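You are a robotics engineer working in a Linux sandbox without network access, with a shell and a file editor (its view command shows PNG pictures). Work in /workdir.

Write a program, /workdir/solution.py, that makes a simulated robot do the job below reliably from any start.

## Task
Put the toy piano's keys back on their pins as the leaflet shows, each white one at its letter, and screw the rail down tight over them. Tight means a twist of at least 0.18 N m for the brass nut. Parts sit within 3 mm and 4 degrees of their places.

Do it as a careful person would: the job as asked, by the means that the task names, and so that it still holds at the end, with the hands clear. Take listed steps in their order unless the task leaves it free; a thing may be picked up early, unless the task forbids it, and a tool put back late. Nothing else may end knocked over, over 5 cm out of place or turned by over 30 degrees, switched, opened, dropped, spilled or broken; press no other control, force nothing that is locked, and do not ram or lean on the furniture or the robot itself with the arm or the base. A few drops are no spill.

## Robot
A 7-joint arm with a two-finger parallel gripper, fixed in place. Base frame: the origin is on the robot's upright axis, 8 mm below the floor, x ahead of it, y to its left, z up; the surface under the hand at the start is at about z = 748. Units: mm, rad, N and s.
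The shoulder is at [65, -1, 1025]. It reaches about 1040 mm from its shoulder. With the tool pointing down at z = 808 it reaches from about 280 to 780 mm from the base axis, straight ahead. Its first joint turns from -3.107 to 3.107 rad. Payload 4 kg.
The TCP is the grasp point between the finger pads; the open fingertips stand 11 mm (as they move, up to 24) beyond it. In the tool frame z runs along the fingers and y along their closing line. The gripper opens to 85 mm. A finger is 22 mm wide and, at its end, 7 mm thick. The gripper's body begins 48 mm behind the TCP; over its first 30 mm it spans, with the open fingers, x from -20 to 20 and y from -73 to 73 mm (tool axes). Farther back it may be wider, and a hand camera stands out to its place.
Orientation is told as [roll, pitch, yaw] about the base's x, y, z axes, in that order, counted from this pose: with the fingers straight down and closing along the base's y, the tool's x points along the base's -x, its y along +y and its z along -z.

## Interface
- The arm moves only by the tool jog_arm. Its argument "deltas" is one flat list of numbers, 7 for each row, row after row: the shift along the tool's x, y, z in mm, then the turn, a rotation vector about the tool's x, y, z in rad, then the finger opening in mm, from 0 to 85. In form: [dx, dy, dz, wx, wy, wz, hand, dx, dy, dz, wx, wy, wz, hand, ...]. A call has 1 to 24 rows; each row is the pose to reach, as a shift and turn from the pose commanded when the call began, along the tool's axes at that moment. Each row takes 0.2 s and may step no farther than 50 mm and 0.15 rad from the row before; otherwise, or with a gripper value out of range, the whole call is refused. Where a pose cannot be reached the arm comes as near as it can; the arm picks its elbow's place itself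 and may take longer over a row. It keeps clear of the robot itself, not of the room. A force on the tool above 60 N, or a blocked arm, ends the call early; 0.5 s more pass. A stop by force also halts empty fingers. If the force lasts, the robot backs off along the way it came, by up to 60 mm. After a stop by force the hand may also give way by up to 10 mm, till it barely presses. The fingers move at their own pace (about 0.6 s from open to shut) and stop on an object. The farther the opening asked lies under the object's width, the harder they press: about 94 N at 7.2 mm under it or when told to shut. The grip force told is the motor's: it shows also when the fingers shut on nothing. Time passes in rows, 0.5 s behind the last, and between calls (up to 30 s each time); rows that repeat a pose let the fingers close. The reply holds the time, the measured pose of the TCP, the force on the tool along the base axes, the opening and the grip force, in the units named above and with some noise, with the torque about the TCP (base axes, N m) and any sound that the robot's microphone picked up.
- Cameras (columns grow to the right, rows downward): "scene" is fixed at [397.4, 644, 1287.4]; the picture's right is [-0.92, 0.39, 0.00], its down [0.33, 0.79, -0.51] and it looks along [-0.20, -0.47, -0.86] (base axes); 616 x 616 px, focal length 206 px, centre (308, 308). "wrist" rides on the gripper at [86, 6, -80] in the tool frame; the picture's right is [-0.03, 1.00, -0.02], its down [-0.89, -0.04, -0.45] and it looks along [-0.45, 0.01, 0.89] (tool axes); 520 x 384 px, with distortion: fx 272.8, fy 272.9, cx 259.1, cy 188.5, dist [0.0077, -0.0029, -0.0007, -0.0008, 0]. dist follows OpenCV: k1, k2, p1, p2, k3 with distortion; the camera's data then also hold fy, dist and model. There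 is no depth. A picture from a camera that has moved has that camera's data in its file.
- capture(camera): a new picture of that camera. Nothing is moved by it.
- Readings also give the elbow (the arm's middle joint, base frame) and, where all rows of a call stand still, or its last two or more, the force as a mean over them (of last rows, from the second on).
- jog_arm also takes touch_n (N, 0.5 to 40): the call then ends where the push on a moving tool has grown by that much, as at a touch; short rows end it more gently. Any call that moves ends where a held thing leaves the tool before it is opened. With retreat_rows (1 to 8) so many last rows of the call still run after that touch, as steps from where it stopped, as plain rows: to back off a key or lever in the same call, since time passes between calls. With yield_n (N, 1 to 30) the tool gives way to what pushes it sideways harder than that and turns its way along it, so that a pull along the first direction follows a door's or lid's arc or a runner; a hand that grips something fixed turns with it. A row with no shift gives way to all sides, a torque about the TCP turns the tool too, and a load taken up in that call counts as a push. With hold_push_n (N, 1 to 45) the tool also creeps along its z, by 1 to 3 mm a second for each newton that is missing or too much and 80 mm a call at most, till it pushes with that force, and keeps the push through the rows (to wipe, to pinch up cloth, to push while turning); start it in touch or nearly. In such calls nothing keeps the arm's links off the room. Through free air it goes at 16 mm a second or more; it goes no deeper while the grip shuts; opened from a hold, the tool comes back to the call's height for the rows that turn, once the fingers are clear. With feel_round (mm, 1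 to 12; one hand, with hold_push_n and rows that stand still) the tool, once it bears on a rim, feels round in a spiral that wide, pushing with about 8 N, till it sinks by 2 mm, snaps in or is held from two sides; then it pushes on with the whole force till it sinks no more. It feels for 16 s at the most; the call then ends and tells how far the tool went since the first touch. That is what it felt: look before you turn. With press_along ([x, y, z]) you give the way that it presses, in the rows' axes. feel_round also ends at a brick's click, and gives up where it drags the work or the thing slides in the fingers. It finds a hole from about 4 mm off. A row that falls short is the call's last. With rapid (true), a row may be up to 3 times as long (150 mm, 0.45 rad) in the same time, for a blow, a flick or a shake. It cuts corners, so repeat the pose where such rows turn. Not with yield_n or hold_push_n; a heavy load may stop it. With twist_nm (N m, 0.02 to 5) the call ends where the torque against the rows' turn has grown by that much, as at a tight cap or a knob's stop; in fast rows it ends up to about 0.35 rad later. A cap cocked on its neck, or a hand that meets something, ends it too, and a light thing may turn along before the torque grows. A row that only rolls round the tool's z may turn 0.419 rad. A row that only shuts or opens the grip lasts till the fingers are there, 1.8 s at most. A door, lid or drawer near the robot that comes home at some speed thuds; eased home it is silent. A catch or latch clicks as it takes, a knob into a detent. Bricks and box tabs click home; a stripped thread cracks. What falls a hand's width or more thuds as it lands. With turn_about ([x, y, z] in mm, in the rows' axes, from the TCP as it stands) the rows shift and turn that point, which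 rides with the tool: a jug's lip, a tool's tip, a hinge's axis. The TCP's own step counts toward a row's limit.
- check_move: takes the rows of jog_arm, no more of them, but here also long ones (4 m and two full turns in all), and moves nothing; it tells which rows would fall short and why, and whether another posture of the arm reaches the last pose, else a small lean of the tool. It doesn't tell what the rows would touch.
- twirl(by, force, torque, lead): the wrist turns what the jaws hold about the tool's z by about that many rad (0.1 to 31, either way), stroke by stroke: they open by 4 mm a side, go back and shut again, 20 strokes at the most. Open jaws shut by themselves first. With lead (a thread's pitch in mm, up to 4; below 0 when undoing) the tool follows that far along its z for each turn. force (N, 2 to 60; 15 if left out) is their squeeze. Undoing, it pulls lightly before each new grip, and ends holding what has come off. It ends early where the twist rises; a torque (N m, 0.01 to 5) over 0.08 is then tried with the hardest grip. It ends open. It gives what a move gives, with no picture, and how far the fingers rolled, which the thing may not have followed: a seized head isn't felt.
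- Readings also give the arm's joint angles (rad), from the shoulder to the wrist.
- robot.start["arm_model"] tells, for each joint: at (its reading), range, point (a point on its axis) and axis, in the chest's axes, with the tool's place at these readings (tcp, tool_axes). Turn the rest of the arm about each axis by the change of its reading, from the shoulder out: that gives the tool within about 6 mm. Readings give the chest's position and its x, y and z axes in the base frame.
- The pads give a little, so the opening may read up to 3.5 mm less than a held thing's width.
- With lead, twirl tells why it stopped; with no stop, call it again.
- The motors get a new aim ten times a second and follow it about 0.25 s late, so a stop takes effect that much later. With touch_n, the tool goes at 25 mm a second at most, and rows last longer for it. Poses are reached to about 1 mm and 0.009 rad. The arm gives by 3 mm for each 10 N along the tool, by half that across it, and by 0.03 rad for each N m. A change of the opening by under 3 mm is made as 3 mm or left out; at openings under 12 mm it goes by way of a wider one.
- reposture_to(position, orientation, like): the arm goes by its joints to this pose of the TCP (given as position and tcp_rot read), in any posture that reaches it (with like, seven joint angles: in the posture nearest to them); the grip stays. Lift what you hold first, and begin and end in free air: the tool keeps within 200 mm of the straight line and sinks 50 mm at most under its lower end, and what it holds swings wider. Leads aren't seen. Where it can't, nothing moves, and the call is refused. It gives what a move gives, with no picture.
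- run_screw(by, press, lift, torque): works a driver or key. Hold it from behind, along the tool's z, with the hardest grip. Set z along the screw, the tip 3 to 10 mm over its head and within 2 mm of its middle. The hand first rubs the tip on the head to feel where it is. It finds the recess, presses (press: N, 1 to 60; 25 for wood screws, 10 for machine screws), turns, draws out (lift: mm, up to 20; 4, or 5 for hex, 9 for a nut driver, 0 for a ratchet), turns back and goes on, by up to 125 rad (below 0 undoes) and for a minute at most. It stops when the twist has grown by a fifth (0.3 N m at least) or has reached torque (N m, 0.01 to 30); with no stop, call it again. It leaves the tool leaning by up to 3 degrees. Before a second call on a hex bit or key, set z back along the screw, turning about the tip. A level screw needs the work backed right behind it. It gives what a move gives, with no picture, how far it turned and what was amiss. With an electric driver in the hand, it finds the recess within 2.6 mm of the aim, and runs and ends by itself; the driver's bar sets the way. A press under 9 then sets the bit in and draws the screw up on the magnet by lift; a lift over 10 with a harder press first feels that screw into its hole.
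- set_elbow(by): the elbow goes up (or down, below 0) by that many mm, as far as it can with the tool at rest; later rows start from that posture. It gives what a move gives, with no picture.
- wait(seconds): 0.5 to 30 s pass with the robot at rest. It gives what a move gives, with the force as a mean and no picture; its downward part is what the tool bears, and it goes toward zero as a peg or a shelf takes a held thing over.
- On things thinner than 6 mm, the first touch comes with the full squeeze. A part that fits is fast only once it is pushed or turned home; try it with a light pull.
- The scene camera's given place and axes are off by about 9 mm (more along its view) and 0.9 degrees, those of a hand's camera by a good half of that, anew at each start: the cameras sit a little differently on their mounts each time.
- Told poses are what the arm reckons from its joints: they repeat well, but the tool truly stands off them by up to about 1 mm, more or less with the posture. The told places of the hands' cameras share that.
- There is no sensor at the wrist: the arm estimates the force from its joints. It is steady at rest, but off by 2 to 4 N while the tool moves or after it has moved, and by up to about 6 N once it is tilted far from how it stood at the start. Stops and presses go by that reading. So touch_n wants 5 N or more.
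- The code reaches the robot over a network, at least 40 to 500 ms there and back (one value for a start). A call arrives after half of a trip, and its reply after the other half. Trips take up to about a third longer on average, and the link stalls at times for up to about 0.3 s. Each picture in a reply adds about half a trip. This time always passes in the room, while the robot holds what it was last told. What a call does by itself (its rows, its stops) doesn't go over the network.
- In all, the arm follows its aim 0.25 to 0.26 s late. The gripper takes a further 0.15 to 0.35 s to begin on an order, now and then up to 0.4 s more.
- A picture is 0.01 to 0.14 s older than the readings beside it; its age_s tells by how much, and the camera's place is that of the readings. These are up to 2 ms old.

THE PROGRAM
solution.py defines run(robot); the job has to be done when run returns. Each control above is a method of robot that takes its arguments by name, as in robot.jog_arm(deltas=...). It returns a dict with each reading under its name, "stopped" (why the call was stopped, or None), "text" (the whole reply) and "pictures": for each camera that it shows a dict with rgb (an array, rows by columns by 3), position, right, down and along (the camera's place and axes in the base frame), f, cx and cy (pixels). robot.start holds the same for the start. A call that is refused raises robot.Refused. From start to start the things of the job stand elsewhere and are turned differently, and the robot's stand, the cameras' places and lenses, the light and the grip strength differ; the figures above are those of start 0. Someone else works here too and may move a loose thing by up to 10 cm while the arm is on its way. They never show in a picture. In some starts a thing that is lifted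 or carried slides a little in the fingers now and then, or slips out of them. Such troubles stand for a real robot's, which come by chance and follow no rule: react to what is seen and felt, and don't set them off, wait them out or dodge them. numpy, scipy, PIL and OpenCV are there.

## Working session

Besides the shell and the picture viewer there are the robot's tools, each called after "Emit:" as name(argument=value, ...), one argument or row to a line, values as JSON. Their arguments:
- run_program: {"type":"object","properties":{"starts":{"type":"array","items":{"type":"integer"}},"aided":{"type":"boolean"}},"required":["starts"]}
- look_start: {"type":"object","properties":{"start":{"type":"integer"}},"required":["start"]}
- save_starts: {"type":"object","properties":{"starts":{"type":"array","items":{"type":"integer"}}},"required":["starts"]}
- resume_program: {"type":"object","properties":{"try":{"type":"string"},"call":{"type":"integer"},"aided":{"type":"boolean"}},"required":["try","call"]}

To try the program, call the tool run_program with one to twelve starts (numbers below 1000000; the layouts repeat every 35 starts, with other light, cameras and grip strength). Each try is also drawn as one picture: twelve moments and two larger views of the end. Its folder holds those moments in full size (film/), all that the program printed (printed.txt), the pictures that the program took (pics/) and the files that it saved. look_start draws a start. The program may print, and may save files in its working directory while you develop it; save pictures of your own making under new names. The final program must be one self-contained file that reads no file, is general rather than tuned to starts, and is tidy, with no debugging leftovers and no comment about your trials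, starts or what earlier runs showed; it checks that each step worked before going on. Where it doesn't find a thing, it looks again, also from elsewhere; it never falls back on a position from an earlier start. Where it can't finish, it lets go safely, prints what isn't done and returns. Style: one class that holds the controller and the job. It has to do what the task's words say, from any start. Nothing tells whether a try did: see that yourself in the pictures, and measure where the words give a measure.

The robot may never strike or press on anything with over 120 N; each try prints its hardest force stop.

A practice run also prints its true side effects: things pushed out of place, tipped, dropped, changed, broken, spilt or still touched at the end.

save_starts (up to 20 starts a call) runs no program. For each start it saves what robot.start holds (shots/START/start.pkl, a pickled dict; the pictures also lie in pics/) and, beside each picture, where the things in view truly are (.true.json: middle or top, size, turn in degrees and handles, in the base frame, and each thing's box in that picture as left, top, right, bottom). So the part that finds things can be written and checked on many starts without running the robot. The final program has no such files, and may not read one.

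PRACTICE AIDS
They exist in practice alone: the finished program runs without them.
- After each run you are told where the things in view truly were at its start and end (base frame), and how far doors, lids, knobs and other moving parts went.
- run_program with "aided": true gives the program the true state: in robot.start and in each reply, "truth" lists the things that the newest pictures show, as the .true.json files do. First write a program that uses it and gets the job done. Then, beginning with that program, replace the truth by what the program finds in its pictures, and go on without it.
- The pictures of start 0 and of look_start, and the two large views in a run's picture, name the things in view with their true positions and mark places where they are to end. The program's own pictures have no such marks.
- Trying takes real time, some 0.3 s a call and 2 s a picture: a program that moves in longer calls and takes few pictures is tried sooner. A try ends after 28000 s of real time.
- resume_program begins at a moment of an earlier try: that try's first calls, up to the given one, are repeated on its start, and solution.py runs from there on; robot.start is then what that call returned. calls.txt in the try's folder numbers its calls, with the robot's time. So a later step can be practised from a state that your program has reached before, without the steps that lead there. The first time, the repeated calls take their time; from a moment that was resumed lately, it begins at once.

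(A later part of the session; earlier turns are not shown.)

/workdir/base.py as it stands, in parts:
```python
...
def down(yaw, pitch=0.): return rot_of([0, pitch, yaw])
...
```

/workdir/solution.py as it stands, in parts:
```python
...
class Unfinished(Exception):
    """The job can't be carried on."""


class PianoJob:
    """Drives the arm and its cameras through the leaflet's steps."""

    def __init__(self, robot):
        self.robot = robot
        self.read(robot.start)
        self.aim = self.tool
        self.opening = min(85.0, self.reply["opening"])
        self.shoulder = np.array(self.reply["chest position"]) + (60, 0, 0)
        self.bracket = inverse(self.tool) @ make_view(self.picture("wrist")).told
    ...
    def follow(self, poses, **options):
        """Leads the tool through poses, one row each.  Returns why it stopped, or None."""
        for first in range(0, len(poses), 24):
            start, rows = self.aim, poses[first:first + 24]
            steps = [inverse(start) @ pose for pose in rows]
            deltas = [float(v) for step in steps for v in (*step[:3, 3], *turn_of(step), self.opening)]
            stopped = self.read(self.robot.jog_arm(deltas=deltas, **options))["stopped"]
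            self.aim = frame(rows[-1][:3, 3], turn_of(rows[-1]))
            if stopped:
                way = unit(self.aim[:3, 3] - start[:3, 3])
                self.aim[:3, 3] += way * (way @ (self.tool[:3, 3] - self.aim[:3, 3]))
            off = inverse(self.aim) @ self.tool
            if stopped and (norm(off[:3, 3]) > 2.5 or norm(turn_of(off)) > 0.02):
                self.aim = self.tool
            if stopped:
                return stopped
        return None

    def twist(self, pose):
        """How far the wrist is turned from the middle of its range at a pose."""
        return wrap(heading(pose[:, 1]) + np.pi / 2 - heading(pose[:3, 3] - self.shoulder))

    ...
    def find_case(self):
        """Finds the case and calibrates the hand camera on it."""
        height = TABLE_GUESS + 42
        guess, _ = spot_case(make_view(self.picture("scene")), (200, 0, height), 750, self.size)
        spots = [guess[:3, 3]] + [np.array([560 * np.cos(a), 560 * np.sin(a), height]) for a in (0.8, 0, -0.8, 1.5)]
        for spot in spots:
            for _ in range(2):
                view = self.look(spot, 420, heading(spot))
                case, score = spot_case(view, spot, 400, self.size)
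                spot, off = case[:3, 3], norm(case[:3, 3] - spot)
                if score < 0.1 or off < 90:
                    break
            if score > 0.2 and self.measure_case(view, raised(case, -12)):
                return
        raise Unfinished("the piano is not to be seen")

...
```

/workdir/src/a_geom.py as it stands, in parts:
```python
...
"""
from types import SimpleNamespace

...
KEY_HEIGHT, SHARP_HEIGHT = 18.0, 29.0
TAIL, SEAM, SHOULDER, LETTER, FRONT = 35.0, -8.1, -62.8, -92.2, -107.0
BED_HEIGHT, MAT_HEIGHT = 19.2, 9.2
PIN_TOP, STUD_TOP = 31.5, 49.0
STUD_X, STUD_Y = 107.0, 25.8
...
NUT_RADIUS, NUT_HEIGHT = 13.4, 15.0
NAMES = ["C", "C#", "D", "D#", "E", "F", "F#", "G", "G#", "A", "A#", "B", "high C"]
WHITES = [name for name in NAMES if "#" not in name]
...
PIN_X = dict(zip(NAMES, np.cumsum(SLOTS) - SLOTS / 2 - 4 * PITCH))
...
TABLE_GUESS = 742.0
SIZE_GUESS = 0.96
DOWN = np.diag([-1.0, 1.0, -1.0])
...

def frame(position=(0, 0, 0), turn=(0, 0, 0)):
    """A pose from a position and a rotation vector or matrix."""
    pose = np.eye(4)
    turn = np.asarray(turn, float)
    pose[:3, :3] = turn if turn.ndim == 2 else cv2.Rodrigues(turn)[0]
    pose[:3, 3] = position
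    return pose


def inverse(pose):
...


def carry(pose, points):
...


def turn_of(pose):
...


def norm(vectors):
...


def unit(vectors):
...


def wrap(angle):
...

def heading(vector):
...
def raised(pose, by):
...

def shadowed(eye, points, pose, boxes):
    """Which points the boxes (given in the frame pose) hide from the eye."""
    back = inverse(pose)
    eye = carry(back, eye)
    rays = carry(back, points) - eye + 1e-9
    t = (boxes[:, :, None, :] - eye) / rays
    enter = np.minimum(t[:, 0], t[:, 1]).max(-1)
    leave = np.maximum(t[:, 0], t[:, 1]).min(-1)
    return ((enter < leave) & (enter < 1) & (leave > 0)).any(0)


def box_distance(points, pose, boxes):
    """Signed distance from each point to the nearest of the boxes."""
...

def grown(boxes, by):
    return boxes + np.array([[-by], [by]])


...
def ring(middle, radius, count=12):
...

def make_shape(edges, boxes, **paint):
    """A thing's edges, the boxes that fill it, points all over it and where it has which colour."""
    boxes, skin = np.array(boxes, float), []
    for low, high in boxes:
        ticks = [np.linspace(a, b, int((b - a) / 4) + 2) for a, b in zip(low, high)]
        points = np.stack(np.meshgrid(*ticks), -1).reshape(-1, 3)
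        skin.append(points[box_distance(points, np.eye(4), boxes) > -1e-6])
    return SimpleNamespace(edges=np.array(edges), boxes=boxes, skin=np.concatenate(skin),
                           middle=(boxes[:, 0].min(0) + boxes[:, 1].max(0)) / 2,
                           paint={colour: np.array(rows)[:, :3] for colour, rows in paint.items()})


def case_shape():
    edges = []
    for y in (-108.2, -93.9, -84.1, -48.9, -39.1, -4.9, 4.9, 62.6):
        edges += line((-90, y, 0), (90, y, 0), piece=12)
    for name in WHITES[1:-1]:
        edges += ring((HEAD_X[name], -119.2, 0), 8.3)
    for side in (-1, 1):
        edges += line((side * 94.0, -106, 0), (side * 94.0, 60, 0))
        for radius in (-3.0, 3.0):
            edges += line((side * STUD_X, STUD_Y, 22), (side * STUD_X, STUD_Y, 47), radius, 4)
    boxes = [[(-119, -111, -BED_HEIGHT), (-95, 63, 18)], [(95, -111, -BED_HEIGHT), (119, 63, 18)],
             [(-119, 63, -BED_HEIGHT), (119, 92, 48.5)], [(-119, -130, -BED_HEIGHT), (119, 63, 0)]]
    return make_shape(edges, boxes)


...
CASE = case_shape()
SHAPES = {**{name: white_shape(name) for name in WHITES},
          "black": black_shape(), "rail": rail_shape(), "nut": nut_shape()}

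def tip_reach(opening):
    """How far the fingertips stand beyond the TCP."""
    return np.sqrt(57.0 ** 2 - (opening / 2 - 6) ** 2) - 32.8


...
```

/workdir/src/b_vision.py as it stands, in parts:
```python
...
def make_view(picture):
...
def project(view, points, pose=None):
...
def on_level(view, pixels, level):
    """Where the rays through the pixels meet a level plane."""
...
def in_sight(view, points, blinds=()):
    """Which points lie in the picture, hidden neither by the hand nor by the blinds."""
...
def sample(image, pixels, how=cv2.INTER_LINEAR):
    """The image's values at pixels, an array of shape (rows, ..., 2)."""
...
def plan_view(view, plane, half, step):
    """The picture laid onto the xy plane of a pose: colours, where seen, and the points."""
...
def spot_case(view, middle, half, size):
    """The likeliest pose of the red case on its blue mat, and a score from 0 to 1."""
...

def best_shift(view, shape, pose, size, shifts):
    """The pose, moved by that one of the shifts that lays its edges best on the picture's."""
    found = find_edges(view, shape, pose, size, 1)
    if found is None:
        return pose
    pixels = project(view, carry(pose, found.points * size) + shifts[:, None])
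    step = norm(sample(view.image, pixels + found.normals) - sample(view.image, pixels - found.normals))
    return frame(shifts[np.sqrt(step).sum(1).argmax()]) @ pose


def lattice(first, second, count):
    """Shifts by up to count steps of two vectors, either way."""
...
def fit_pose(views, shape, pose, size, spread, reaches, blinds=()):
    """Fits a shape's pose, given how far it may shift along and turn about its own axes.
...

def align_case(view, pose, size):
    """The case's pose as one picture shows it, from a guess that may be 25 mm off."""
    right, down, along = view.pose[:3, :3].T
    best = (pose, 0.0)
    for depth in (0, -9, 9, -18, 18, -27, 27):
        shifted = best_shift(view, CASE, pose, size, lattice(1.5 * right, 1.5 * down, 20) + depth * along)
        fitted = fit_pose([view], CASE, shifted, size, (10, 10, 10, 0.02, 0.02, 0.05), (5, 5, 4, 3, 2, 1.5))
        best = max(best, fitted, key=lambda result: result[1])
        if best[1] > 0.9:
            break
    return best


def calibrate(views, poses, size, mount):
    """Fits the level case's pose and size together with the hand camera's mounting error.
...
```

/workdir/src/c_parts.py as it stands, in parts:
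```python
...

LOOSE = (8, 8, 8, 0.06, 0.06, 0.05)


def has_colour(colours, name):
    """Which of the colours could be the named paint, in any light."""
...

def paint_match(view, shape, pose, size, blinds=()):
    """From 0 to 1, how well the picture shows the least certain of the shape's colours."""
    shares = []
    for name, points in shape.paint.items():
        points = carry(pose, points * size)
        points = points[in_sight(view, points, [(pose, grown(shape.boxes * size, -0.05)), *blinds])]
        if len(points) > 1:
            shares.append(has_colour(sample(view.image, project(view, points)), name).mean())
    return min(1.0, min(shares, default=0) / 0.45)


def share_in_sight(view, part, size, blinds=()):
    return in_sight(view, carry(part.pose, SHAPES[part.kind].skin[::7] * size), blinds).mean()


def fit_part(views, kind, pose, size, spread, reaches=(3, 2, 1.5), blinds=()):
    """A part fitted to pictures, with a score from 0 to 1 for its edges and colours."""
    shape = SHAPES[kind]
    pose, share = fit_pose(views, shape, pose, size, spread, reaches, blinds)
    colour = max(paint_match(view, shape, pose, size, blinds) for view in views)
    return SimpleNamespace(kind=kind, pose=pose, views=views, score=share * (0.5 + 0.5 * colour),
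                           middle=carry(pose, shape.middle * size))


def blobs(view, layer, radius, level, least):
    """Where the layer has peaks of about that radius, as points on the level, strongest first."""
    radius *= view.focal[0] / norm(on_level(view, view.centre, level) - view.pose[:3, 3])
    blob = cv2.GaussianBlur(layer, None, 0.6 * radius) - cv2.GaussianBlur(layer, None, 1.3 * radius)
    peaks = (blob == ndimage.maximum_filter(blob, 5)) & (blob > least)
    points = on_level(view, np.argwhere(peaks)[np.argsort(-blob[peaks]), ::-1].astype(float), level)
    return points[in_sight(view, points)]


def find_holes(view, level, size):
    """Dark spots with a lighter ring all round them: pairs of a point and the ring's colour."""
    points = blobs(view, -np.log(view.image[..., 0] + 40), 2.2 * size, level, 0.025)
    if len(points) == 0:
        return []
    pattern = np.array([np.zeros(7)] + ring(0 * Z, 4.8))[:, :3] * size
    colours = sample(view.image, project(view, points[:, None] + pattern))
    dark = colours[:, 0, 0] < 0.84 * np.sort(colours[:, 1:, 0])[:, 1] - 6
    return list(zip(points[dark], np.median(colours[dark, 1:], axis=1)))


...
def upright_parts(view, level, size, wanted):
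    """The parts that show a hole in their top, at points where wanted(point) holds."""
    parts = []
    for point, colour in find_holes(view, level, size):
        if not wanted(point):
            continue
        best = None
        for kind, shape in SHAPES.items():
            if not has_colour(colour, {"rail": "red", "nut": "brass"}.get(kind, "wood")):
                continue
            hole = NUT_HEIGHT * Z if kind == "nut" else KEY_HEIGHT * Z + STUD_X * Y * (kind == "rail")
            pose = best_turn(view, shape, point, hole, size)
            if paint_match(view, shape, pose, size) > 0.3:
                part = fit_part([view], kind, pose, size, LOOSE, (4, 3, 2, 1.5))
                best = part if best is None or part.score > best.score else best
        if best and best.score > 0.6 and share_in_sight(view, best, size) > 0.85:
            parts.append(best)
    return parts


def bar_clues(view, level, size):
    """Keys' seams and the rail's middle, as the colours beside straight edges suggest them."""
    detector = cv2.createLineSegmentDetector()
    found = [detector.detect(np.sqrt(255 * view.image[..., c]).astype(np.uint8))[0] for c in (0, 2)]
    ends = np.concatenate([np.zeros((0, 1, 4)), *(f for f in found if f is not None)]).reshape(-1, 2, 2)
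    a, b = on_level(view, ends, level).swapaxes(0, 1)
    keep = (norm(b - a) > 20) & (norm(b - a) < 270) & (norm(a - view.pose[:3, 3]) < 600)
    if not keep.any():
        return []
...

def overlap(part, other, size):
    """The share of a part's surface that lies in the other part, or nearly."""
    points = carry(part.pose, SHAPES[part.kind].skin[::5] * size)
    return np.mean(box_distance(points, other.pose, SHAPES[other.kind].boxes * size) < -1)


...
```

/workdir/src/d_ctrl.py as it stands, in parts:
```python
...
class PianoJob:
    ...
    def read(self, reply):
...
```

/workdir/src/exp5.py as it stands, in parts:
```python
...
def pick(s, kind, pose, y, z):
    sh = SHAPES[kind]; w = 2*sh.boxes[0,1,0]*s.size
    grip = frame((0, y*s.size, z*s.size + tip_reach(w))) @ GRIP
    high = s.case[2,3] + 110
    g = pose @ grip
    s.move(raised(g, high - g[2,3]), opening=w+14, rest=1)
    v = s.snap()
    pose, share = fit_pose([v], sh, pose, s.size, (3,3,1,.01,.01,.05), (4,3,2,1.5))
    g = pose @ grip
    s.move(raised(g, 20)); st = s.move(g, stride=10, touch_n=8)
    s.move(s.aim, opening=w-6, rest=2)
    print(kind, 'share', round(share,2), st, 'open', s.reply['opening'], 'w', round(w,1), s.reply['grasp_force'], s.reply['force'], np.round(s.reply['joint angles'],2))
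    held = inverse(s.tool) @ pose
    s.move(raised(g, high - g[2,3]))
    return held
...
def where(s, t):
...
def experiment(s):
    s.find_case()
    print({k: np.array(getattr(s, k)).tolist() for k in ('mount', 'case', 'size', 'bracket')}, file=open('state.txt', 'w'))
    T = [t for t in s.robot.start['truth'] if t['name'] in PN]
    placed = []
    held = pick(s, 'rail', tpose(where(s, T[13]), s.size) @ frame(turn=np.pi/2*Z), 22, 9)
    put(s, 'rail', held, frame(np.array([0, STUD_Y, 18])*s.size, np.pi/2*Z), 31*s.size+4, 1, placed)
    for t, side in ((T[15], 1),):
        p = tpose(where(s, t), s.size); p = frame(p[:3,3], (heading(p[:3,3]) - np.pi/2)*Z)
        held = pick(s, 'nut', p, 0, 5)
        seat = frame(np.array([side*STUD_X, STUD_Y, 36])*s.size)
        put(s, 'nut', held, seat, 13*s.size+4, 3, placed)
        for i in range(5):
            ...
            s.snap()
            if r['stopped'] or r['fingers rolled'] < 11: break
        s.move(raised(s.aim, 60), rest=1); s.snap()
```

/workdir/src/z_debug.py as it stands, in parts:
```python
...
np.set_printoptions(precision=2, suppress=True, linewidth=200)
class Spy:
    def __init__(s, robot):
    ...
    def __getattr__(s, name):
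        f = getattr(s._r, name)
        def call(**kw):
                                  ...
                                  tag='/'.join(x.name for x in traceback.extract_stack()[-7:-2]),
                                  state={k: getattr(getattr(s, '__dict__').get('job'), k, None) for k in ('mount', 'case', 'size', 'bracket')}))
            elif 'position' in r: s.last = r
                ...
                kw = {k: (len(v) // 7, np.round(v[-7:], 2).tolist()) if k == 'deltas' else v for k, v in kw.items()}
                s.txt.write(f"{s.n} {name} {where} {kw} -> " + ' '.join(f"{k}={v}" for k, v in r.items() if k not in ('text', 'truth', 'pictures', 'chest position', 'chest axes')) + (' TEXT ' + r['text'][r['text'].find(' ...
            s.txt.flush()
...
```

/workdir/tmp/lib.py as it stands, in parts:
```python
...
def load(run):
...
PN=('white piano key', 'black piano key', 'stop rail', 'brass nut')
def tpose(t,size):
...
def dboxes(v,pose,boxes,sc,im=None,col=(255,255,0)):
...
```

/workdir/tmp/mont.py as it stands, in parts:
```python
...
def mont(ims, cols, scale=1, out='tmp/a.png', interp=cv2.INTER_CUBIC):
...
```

```bash
cd /workdir && cat > tmp/t1.py <<'E'
exec(open('tmp/lib.py').read())
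ims=[]
for n,i in ((21,8),(21,10),(21,11),(32,8),(32,12),(9,10),(16,11),(8,10),(9,12)):
    V,st=load(f'007_start{n}'); ims.append(V[i].image.astype(np.uint8)); print(n,len(V),V[i].l['tag'])
mont(ims,3,1.25)
E
python3 tmp/t1.py; cat runs/007_start21/printed.txt
```

```text
21 16 <module>/run/experiment/look/snap
21 16 <module>/run/experiment/look/snap
21 16 <module>/run/experiment/look/snap
32 16 <module>/run/experiment/look/snap
32 16 <module>/run/experiment/look/snap
9 16 <module>/run/experiment/look/snap
16 16 <module>/run/experiment/look/snap
8 16 <module>/run/experiment/look/snap
9 16 <module>/run/experiment/look/snap
calib 6 0.9168848167539267 0.9421573214294995 [450.77 333.74 771.53] [ 2.63 -2.2  -2.8 ] [-0.65  1.97 -5.68]
err [  96.04 -108.48 -164.77] [332.45 219.69 988.86] [-0.2, 2.3, 0.3]
193.1 1.1; 191.0 0.9; 189.2 1.3; 187.2 1.6; real 56 cpu 3 pics 16
```

View /workdir/tmp/a.png

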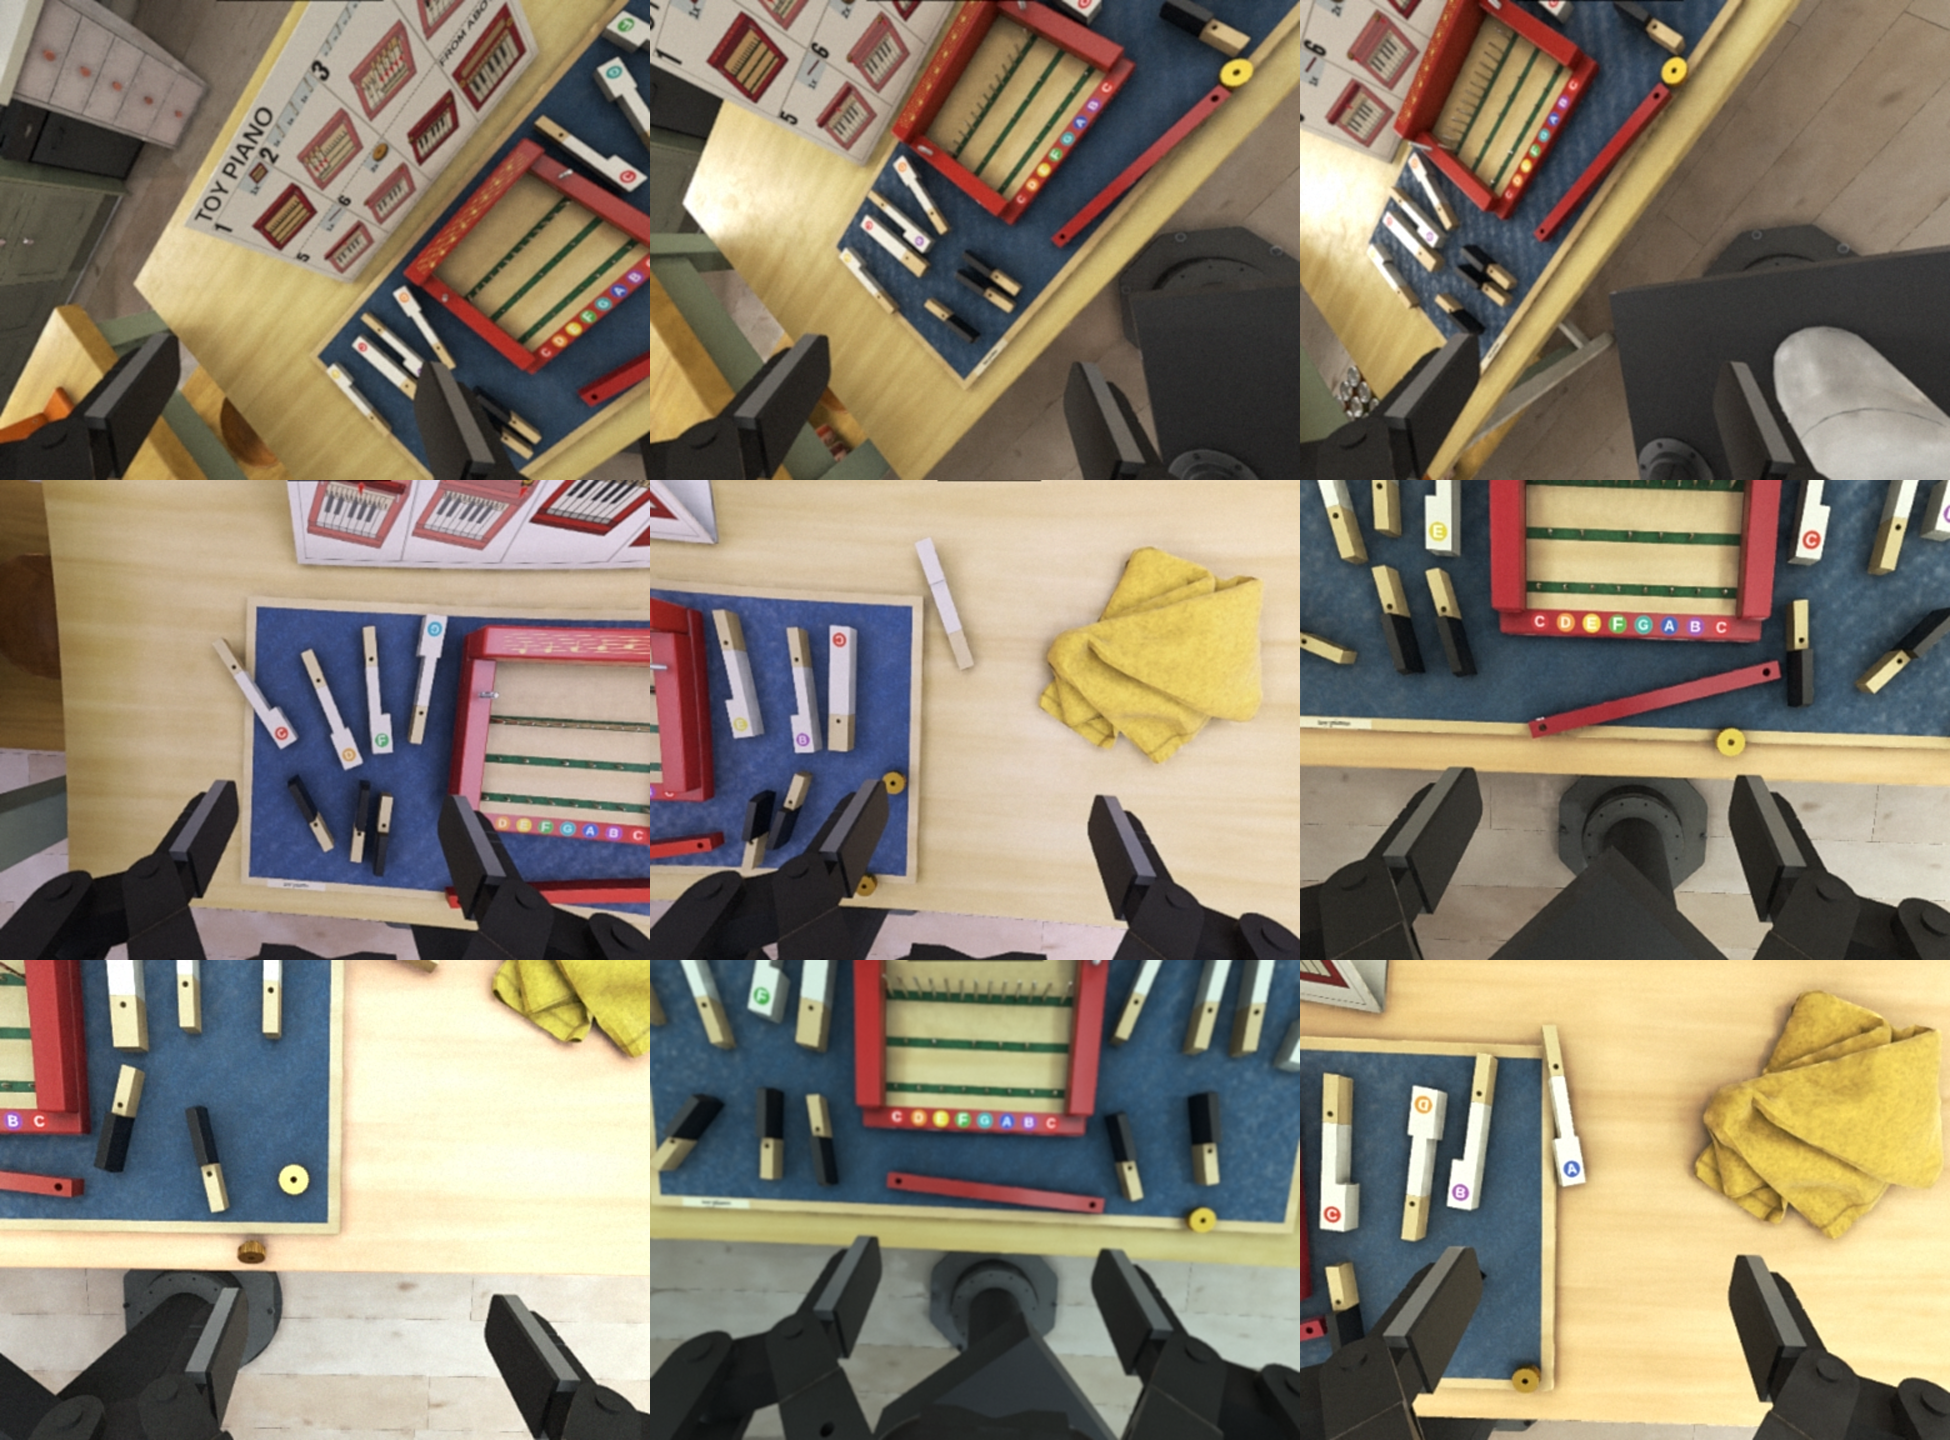

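```bash
cd /workdir && cat > tmp/t1.py <<'E'
exec(open('tmp/lib.py').read())
ALL=pickle.load(open('tmp/all.pkl','rb'))
for n in ALL:
    V,_=load(f'007_start{n}'); st=SimpleNamespace(**ALL[n][0]); T=ALL[n][1]
    P=carry(st.case,np.array([(x,y,0) for x in range(-70,71,20) for y in (-66,-25)])*st.size)
    c=np.median([np.median(sample(v.image,project(v,P,v.told@st.mount)),0) for v in V[3:8]],0)
    W=[];M=[]
    for k,t in T:
        if k in WHITES and t['tilt']<3:
            p=carry(tpose(t,st.size),np.array([[0,-72,18.]])*st.size)
            for v in V[2:14]:
                v.pose=v.told@st.mount
                if in_sight(v,p)[0]:
                    w=sample(v.image,project(v,p))[0]
                    if w.max()<250: W.append(w/w[1])
    P=carry(st.case,np.array([(x,-142,-19) for x in range(-100,101,20)])*st.size)
    m=np.median([np.median(sample(v.image,project(v,P,v.told@st.mount)),0) for v in V[3:8]],0)
    w=np.median(W,0); print(n,c,c/c[1],'white',w,'ratio',c/c[1]/w,'mat',m,np.log((m/w+8)[2]/(m/w+8)[0]).round(2))
E
python3 tmp/t1.py
```

```text
1 [225.   217.   173.19] [1.04 1.   0.8 ] white [0.98 1.   1.  ] ratio [1.06 1.   0.8 ] mat [57.6  76.3  95.93] 0.44
4 [202.58 176.25 138.22] [1.15 1.   0.78] white [1.04 1.   0.96] ratio [1.1  1.   0.82] mat [51.52 59.35 68.08] 0.32
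6 [193.88 180.4  146.69] [1.07 1.   0.81] white [0.94 1.   1.  ] ratio [1.14 1.   0.81] mat [39.   52.31 73.63] 0.5
8 [188.5  185.66 136.42] [1.02 1.   0.73] white [0.9  1.   0.95] ratio [1.12 1.   0.77] mat [41.52 60.31 77.03] 0.5
9 [217.93 200.53 150.69] [1.09 1.   0.75] white [0.98 1.   0.92] ratio [1.1  1.   0.82] mat [51.69 65.41 77.17] 0.42
11 [218.4  206.05 173.72] [1.06 1.   0.84] white [0.98 1.   1.02] ratio [1.08 1.   0.82] mat [52.37 68.91 91.  ] 0.46
14 [221.62 179.84 129.71] [1.23 1.   0.72] white [1.08 1.   0.96] ratio [1.14 1.   0.75] mat [42.73 51.71 65.16] 0.46
16 [210.43 207.58 162.07] [1.01 1.   0.78] white [0.95 1.   0.99] ratio [1.07 1.   0.79] mat [50.69 71.48 79.72] 0.37
21 [189.21 165.73 113.6 ] [1.14 1.   0.69] white [1.02 1.   0.93] ratio [1.12 1.   0.74] mat [39.64 50.95 62.69] 0.48
24 [205.56 201.98 151.11] [1.02 1.   0.75] white [0.94 1.   0.94] ratio [1.08 1.   0.8 ] mat [54.25 66.47 81.2 ] 0.36
32 [200.59 182.12 167.25] [1.1  1.   0.92] white [1.04 1.   1.06] ratio [1.06 1.   0.87] mat [ 56.88  67.52 108.87] 0.57
33 [232.96 211.29 193.11] [1.1  1.   0.91] white nan ratio [nan nan nan] mat [ 59.11  72.   104.02] nan
numpy/_core/fromnumeric.py:3860: RuntimeWarning: Mean of empty slice.
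  return _methods._mean(a, axis=axis, dtype=dtype,
numpy/_core/_methods.py:144: RuntimeWarning: invalid value encountered in scalar divide
  ret = ret.dtype.type(ret / rcount)
```

```bash
cd /workdir && cat > tmp/t2.py <<'E'
exec(open('tmp/lib.py').read())
def things(f):
    j=json.load(open(f)); return j if isinstance(j,list) else j.get('things',j)
for r in sorted(glob.glob('runs/007*'))+['runs/011_start0','runs/011_start3','runs/011_start5']:
    L=pickle.load(open(r+'/log.pkl','rb')); st=L[-1]['state']; seen={}
    for l in L:
        for t in l['truth'] or []:
            if t['name'] not in PN and t['name']!='toy piano case': seen[t['name']]=t
    yaw=np.degrees(heading(st['case'][:,0]))
    print(r[9:],round(st['size'],2),' | '.join(f"{k[-10:]} {carry(inverse(st['case']),t['centre']).round().astype(int)} {np.array(t['size']).astype(int)} {(t['yaw']-yaw+180)%360-180:.0f}" for k,t in sorted(seen.items()) if 'leaf' in k or 'board' in k))
print(seen.keys())
V,st=load('007_start21'); V2,_=load('007_start1')
mont([V[8].image.astype(np.uint8),V2[14].image.astype(np.uint8),V2[2].image.astype(np.uint8),V2[3].image.astype(np.uint8)],2,1.2)
E
python3 tmp/t2.py
```

```text
start1 0.98 
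start11 0.94 
start14 0.97 
start16 0.99 
start21 0.94 
start24 0.94 
start32 0.95 
start33 0.94 
start4 0.98 
start6 0.96 
start8 0.97 
start9 0.98 
start0 0.97 
start3 1.0 
start5 0.97 
dict_keys([])
```

View /workdir/tmp/a.png

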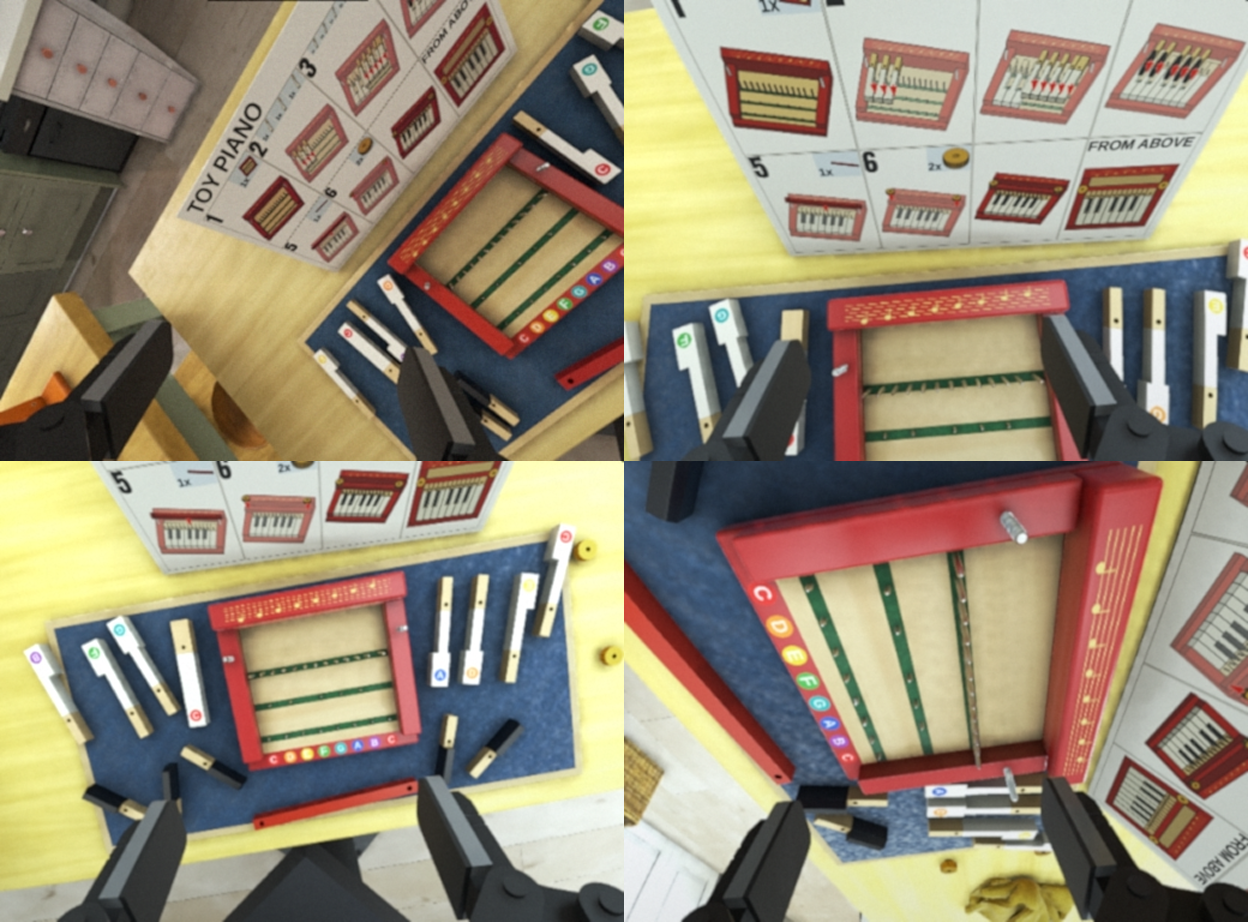

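```bash
cd /workdir && cat > tmp/t2.py <<'E'
exec(open('tmp/lib.py').read())
def things(f):
    j=json.load(open(f)); return j if isinstance(j,list) else j.get('things',j)
for n in range(35):
    seen={t['name']:t for f in glob.glob(f'shots/{n}/pics/*.true.json') for t in things(f) if t['name'] not in PN}
    c=seen.get('toy piano case')
    if not c or len(seen)<2: print(n,list(seen),end='; '); continue
    P=frame((*c['centre'][:2],c['foot_top_z'][0]+19),np.radians(c['yaw'])*Z)@frame((0,18,0))
    print('\n',n,' | '.join(f"{k[-10:]} {carry(inverse(P),t['centre']).round().astype(int)} {np.array(t['size']).astype(int)} {(t['yaw']-c['yaw']+180)%360-180:.0f} t{t['tilt']}" for k,t in sorted(seen.items()) if k!='toy piano case'))
V,st=load('007_start1'); v=V[2]
print(carry(inverse(st.case),on_level(v,np.array([[168,112],[482,74],[48,160],[575,68],[82,372],[580,305]])/1.2,st.case[2,3]-28)))
V,st=load('007_start21'); v=V[8]
print(carry(inverse(st.case),on_level(v,np.array([[340,270],[518,48]])/1.2,st.case[2,3]-28)))
for h in (200,240,280): print(h,carry(inverse(st.case),on_level(v,np.array([[178,216]])/1.2,st.case[2,3]-28+h)))
E
python3 tmp/t2.py
```

```text
0 []; 1 []; 2 []; 3 []; 4 []; 5 []; 6 []; 7 []; 8 []; 9 []; 10 []; 11 []; 12 []; 13 []; 14 []; 15 []; 16 []; 17 []; 18 []; 19 []; 20 []; 21 []; 22 []; 23 []; 24 []; 25 []; 26 []; 27 []; 28 []; 29 []; 30 []; 31 []; 32 []; 33 []; 34 []; [[-174.73  150.98  -28.  ]
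 [ 245.92  128.4   -28.  ]
 [-349.89  117.91  -28.  ]
 [ 372.32  116.24  -28.  ]
 [-384.26 -188.66  -28.  ]
 [ 354.97 -215.24  -28.  ]]
[[-186.66  143.18  -28.  ]
 [ 229.08  153.51  -28.  ]]
200 [[-231.2  343.   172. ]]
240 [[-208.16  311.06  212.  ]]
280 [[-185.11  279.12  252.  ]]
```

```bash
cd /workdir && python3 - <<'E'
p='src/a_geom.py'; s=open(p).read()
a=s.index('def make_shape'); b=s.index('def case_shape')
s=s[:a]+'''def skin_of(boxes, step):
    """Points all over the surface of a body made of boxes."""
    points = [np.stack(np.meshgrid(*(np.linspace(a, b, int((b - a) / step) + 2) for a, b in box.T)), -1).reshape(-1, 3)
              for box in boxes]
    points = np.concatenate(points)
    return points[box_distance(points, np.eye(4), boxes) > -1e-6]


def make_shape(edges, boxes, **paint):
    """A thing's edges, the boxes that fill it, points all over it and where it has which colour."""
    boxes = np.array(boxes, float)
    return SimpleNamespace(edges=np.array(edges), boxes=boxes, skin=skin_of(boxes, 4),
                           middle=(boxes[:, 0].min(0) + boxes[:, 1].max(0)) / 2,
                           paint={colour: np.array(rows)[:, :3] for colour, rows in paint.items()})


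def joined(shape, other, pose):
    """The edges and boxes of a shape with another one set squarely into it."""
    edges = np.c_[carry(pose, other.edges[:, :3]), other.edges[:, 3:6] @ pose[:3, :3].T, other.edges[:, 6]]
    boxes = np.sort(carry(pose, other.boxes), axis=1)
    return SimpleNamespace(edges=np.r_[shape.edges, edges], boxes=np.r_[shape.boxes, boxes], middle=shape.middle)


'''+s[b:]
a=s.index('def tip_reach')
s=s[:a]+'''# ---------------------------------------------------------------- the hand

def tip_reach(opening):
    """How far the fingertips stand beyond the TCP."""
    return np.sqrt(57.0 ** 2 - (opening / 2 - 6) ** 2) - 32.8


def hand_boxes(opening):
    """The gripper as boxes in the tool's frame, the fingers' ends first."""
    tip, pad = tip_reach(opening), opening / 2
    side = np.array([[(-11, pad, tip - 12), (11, pad + 7.5, tip)],
                     [(-13.5, pad, tip - 26), (13.5, pad + 11, tip - 12)],
                     [(-13.5, pad, tip - 42), (13.5, pad + 15, tip - 26)],
                     [(-20, pad, tip - 62), (20, pad + 33, tip - 42)],
                     [(-20, 0, tip - 82), (20, min(pad + 46, 74), tip - 62)],
                     [(-20, 0, -110), (20, min(pad + 57, 74), tip - 82)]])
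    both = np.stack([side, np.sort(side * (1, -1, 1), axis=1)], 1).reshape(-1, 2, 3)
    return np.r_[both, [[(-47, -47, -300), (47, 47, -76)]]]


@lru_cache
def hand_skin(opening):
    boxes = hand_boxes(opening)
    camera = [[(47, -45, -130), (118, 55, -64)]]
    return np.r_[skin_of(boxes[:6], 4), skin_of(np.r_[boxes[6:], camera], 18)]


def grip_pose(point, closing, approach, width):
    """The tool's pose when its fingertips, width apart, end at point."""
    approach = unit(approach - closing * (approach @ closing))
    return frame(point - tip_reach(width) * approach, np.array([np.cross(closing, approach), closing, approach]).T)
'''
s=s.replace("from types import SimpleNamespace","from functools import lru_cache\nfrom types import SimpleNamespace")
s=s.replace('''def shadowed(''','''def swung(pose, pivot, turn):
    """The pose, turned about a point."""
    return frame(pivot, turn) @ frame(-pivot) @ pose


def shadowed(''')
open(p,'w').write(s)

p='src/c_parts.py'; s=open(p).read()
a=s.index('def paint_match'); b=s.index('def blobs')
s=s[:a]+'''def paint_match(view, shape, pose, size, blinds=()):
    """From 0 to 1, how well the picture shows the least certain of the shape's colours."""
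    shares, cast = [], np.ones(3, np.float32)
    for name, points in shape.paint.items():
        points = carry(pose, points * size)
        points = points[in_sight(view, points, [(pose, grown(shape.boxes * size, -0.05)), *blinds])]
        if len(points) > 1:
            colours = sample(view.image, project(view, points))
            shares.append(has_colour(colours / cast, name).mean())
            if name == "white":
                cast = np.median(colours, axis=0) + 1
    return min(1.0, min(shares, default=0) / 0.45)


def share_in_sight(view, part, size, blinds=()):
    points = carry(part.pose, SHAPES[part.kind].skin[::7] * size)
    return in_sight(view, points[points[:, 2] > part.middle[2]], blinds).mean()


def make_part(kind, pose, size, score=1.0, view=None):
    return SimpleNamespace(kind=kind, pose=pose, score=score, view=view, boxes=SHAPES[kind].boxes * size,
                           middle=carry(pose, SHAPES[kind].middle * size))


def fit_part(views, kind, pose, size, spread, reaches=(4, 3, 2, 1.5), blinds=()):
    """A part fitted to pictures, with a score from 0 to 1 for its edges and colours."""
    pose, share = fit_pose(views, SHAPES[kind], pose, size, spread, reaches, blinds)
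    colour = np.mean([paint_match(view, SHAPES[kind], pose, size, blinds) for view in views])
    return make_part(kind, pose, size, share * (0.5 + 0.5 * colour), views[-1])


'''+s[b:]
s=s.replace("LOOSE, (4, 3, 2, 1.5))","LOOSE)")
s=s.replace('''    pattern = np.array([np.zeros(7)] + ring(0 * Z, 4.8))[:, :3] * size
    colours = sample(view.image, project(view, points[:, None] + pattern))
    dark = colours[:, 0, 0] < 0.84 * np.sort(colours[:, 1:, 0])[:, 1] - 6
    return list(zip(points[dark], np.median(colours[dark, 1:], axis=1)))
''','''    circle = np.array(ring(0 * Z, size))[:, :3]
    middle, near, far = (sample(view.image, project(view, points[:, None] + r * circle)) for r in (0, 4.8, 8))
    dark = middle[:, 0, 0] < 0.84 * np.sort(near[..., 0])[:, 1] - 6
    even = np.ptp(np.c_[far[..., 0], near[..., 0].mean(1)], axis=1) < 0.5 * (far[..., 0].mean(1) - middle[:, 0, 0])
    colours = np.median(near, axis=1)
    wood, red, brass = (has_colour(colours, name) for name in ("wood", "red", "brass"))
    return [(points[i], (WHITES + ["black"]) * int(wood[i]) + ["rail"] * int(red[i]) + ["nut"] * int(brass[i] & even[i]))
            for i in np.flatnonzero(dark)]
''').replace("pairs of a point and the ring's colour","each with the kinds of part it may be in")
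s=s.replace('''    for point, colour in find_holes(view, level, size):''','''    for point, kinds in find_holes(view, level, size):''')
s=s.replace('''        for kind, shape in SHAPES.items():
            if not has_colour(colour, {"rail": "red", "nut": "brass"}.get(kind, "wood")):
                continue
''','''        for kind in kinds:
            shape = SHAPES[kind]
''')
a=s.index('def bar_clues'); b=s.index('def overlap')
s=s[:a]+'''def bar_clues(view, kind, level, size):
    """Level poses at a key's seam or the rail's middle, from the colours beside straight edges."""
    detector = cv2.createLineSegmentDetector()
    found = [detector.detect(np.sqrt(255 * view.image[..., c]).astype(np.uint8))[0] for c in (0, 2)]
    ends = np.concatenate([np.zeros((0, 1, 4)), *(f for f in found if f is not None)]).reshape(-1, 2, 2)
    a, b = on_level(view, ends, level).swapaxes(0, 1)
    keep = (norm(b - a) > 16) & (norm(b - a) < 270) & (norm(a - view.pose[:3, 3]) < 600)
    if not keep.any():
        return []
    ways = np.concatenate([unit(b - a)[keep] * sign for sign in (1, -1, 1, -1)])
    sides = np.repeat([5, 5, -5, -5], keep.sum())[:, None] * np.cross(ways, Z)
    along = np.arange(-130, 131)[:, None] * 2 * size
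    points = (np.tile((a + b)[keep] / 2, (4, 1)) + sides)[:, None] + along * ways[:, None]
    seen = in_sight(view, points.reshape(-1, 3)).reshape(points.shape[:2])
    colours = sample(view.image, project(view, points))
    r, _, b = np.moveaxis(np.log(colours + 8), -1, 0)

    def mean(layer, start, end):
        layer = has_colour(colours, layer) & seen if isinstance(layer, str) else layer
        smooth = ndimage.uniform_filter1d(layer.astype(np.float32), (end - start) // 2, mode="constant")
        return np.roll(smooth, -round((start + end) / 4), 1)

    def seam(layer):
        return mean("wood", 12, 40) * np.clip(mean(layer, 0, 16) - mean(layer, -16, 0), 0, 3) ** 0.5

    if kind == "rail":
        score = mean("red", -118, 118) ** 4 * (1 - mean("red", 120, 140)) * (1 - mean("red", -140, -120))
    elif kind == "black":
        score = mean("black", -44, -2) ** 2 * seam(r)
    else:
        score = mean("white", -80, -2) ** 2 * seam(4 * (r - b))
    columns = score[:, 70:-70].argmax(1) + 70
    score = score[np.arange(len(score)), columns]
    return [frame(points[row, columns[row]], (heading(ways[row]) - np.pi / 2) * Z)
            for row in np.argsort(-score) if score[row] > 0.3]


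def tumbled_parts(view, kind, level, size, wanted):
    """Guesses, best first, at a part of the kind that may lie on any face, its middle near the level."""
    if kind == "nut":
        _, g, b = np.moveaxis(np.log(view.image + 8), -1, 0)
        points = [point for point, _ in find_holes(view, level, size)] + list(blobs(view, g - b, 10, level, 0.08))
        clues, anchor = [frame(point) for point in points], NUT_HEIGHT / 2 * Z
        leans = [frame(turn=step * np.pi / 6 * Z) @ frame(turn=tilt * X)
                 for tilt, count in ((0, 1), (0.45, 12), (0.9, 12), (np.pi / 2, 6)) for step in range(count)]
    else:
        clues, anchor = bar_clues(view, kind, level, size), KEY_HEIGHT / 2 * Z + SEAM * Y * (kind != "rail")
        leans = [frame(turn=pitch * X) @ frame(turn=roll * np.pi * Y)
                 for pitch in (0, 0.25, -0.25) for roll in (0, 0.2, -0.2, 0.5, -0.5, 1)]
    parts, tried = [], []
    for clue in clues:
        offs = [inverse(other) @ clue for other in tried]
        if len(tried) > 11 or not wanted(clue[:3, 3]) or any(norm(o[:3, 3]) < 9 and o[0, 0] > 0.998 for o in offs):
            continue
        tried.append(clue)
        for lean in leans:
            plane = np.cross(clue[:3, 3] - view.pose[:3, 3], clue[:3, 1]) @ clue[:3, :3]
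            skew = np.clip(lean[2, 1] * plane[2] / plane[0], -0.4, 0.4) * (kind != "nut")
            pose = clue @ frame(turn=skew * Z) @ lean @ frame(-anchor * size)
            pose = best_shift(view, SHAPES[kind], pose, size, lattice(1.3 * clue[:3, 0], 1.3 * clue[:3, 1], 9))
            if paint_match(view, SHAPES[kind], pose, size) > 0.6:
                parts.append(fit_part([view], kind, pose, size, FREE))
    return sorted((part for part in parts if part.score > 0.55), key=lambda part: -part.score)


def triangulated(part, view, size):
    """A part that one picture shows, fitted to that picture and a second one together."""
    ray = unit(part.middle - part.view.pose[:3, 3])
    pose = best_shift(view, SHAPES[part.kind], part.pose, size, np.arange(-24, 25)[:, None] * ray)
    return fit_part([part.view, view], part.kind, pose, size, FREE, (6, 5, 4, 3, 2, 1.5))


'''+s[b:]
s=s.replace("LOOSE = (8, 8, 8, 0.06, 0.06, 0.05)\n","LOOSE = (8, 8, 8, 0.06, 0.06, 0.05)\nFREE = (10, 10, 15, 0.2, 0.2, 0.1)\n")
s=s.replace("box_distance(points, other.pose, SHAPES[other.kind].boxes * size)","box_distance(points, other.pose, other.boxes)")
open(p,'w').write(s)
E
cat > src/d_ctrl.py <<'E'


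# ---------------------------------------------------------------- the job

def make_seat(name, kind, place, top, yaw=0.0):
    """A part's place in the piano.  top is the height of the pin or stud that it goes over."""
    return SimpleNamespace(name=name, kind=kind, pose=frame(place, yaw * Z), entry=top - place[2])


# The leaflet's steps, in its order.
SEATS = [*(make_seat(f"key {name}", name, (PIN_X[name], 0, 0), PIN_TOP) for name in WHITES),
         *(make_seat(f"key {name}", "black", (PIN_X[name], 0, 0), PIN_TOP) for name in NAMES if "#" in name),
         make_seat("rail", "rail", (0, STUD_Y, KEY_HEIGHT), STUD_TOP, np.pi / 2),
         make_seat("bass nut", "nut", (-STUD_X, STUD_Y, 2 * KEY_HEIGHT), STUD_TOP),
         make_seat("treble nut", "nut", (STUD_X, STUD_Y, 2 * KEY_HEIGHT), STUD_TOP)]
# Where to look for loose parts, in the piano's frame.
SURVEY = [(-250, 20), (-260, -130), (0, -160), (270, -140), (250, 10), (420, -10), (-420, -40)]
TIGHT = 0.3
THREAD = 1.0
TOUCH = 10.0


class Unfinished(Exception):
    """The job can't be carried on."""


class Setback(Exception):
    """A step didn't work and has to be begun again."""


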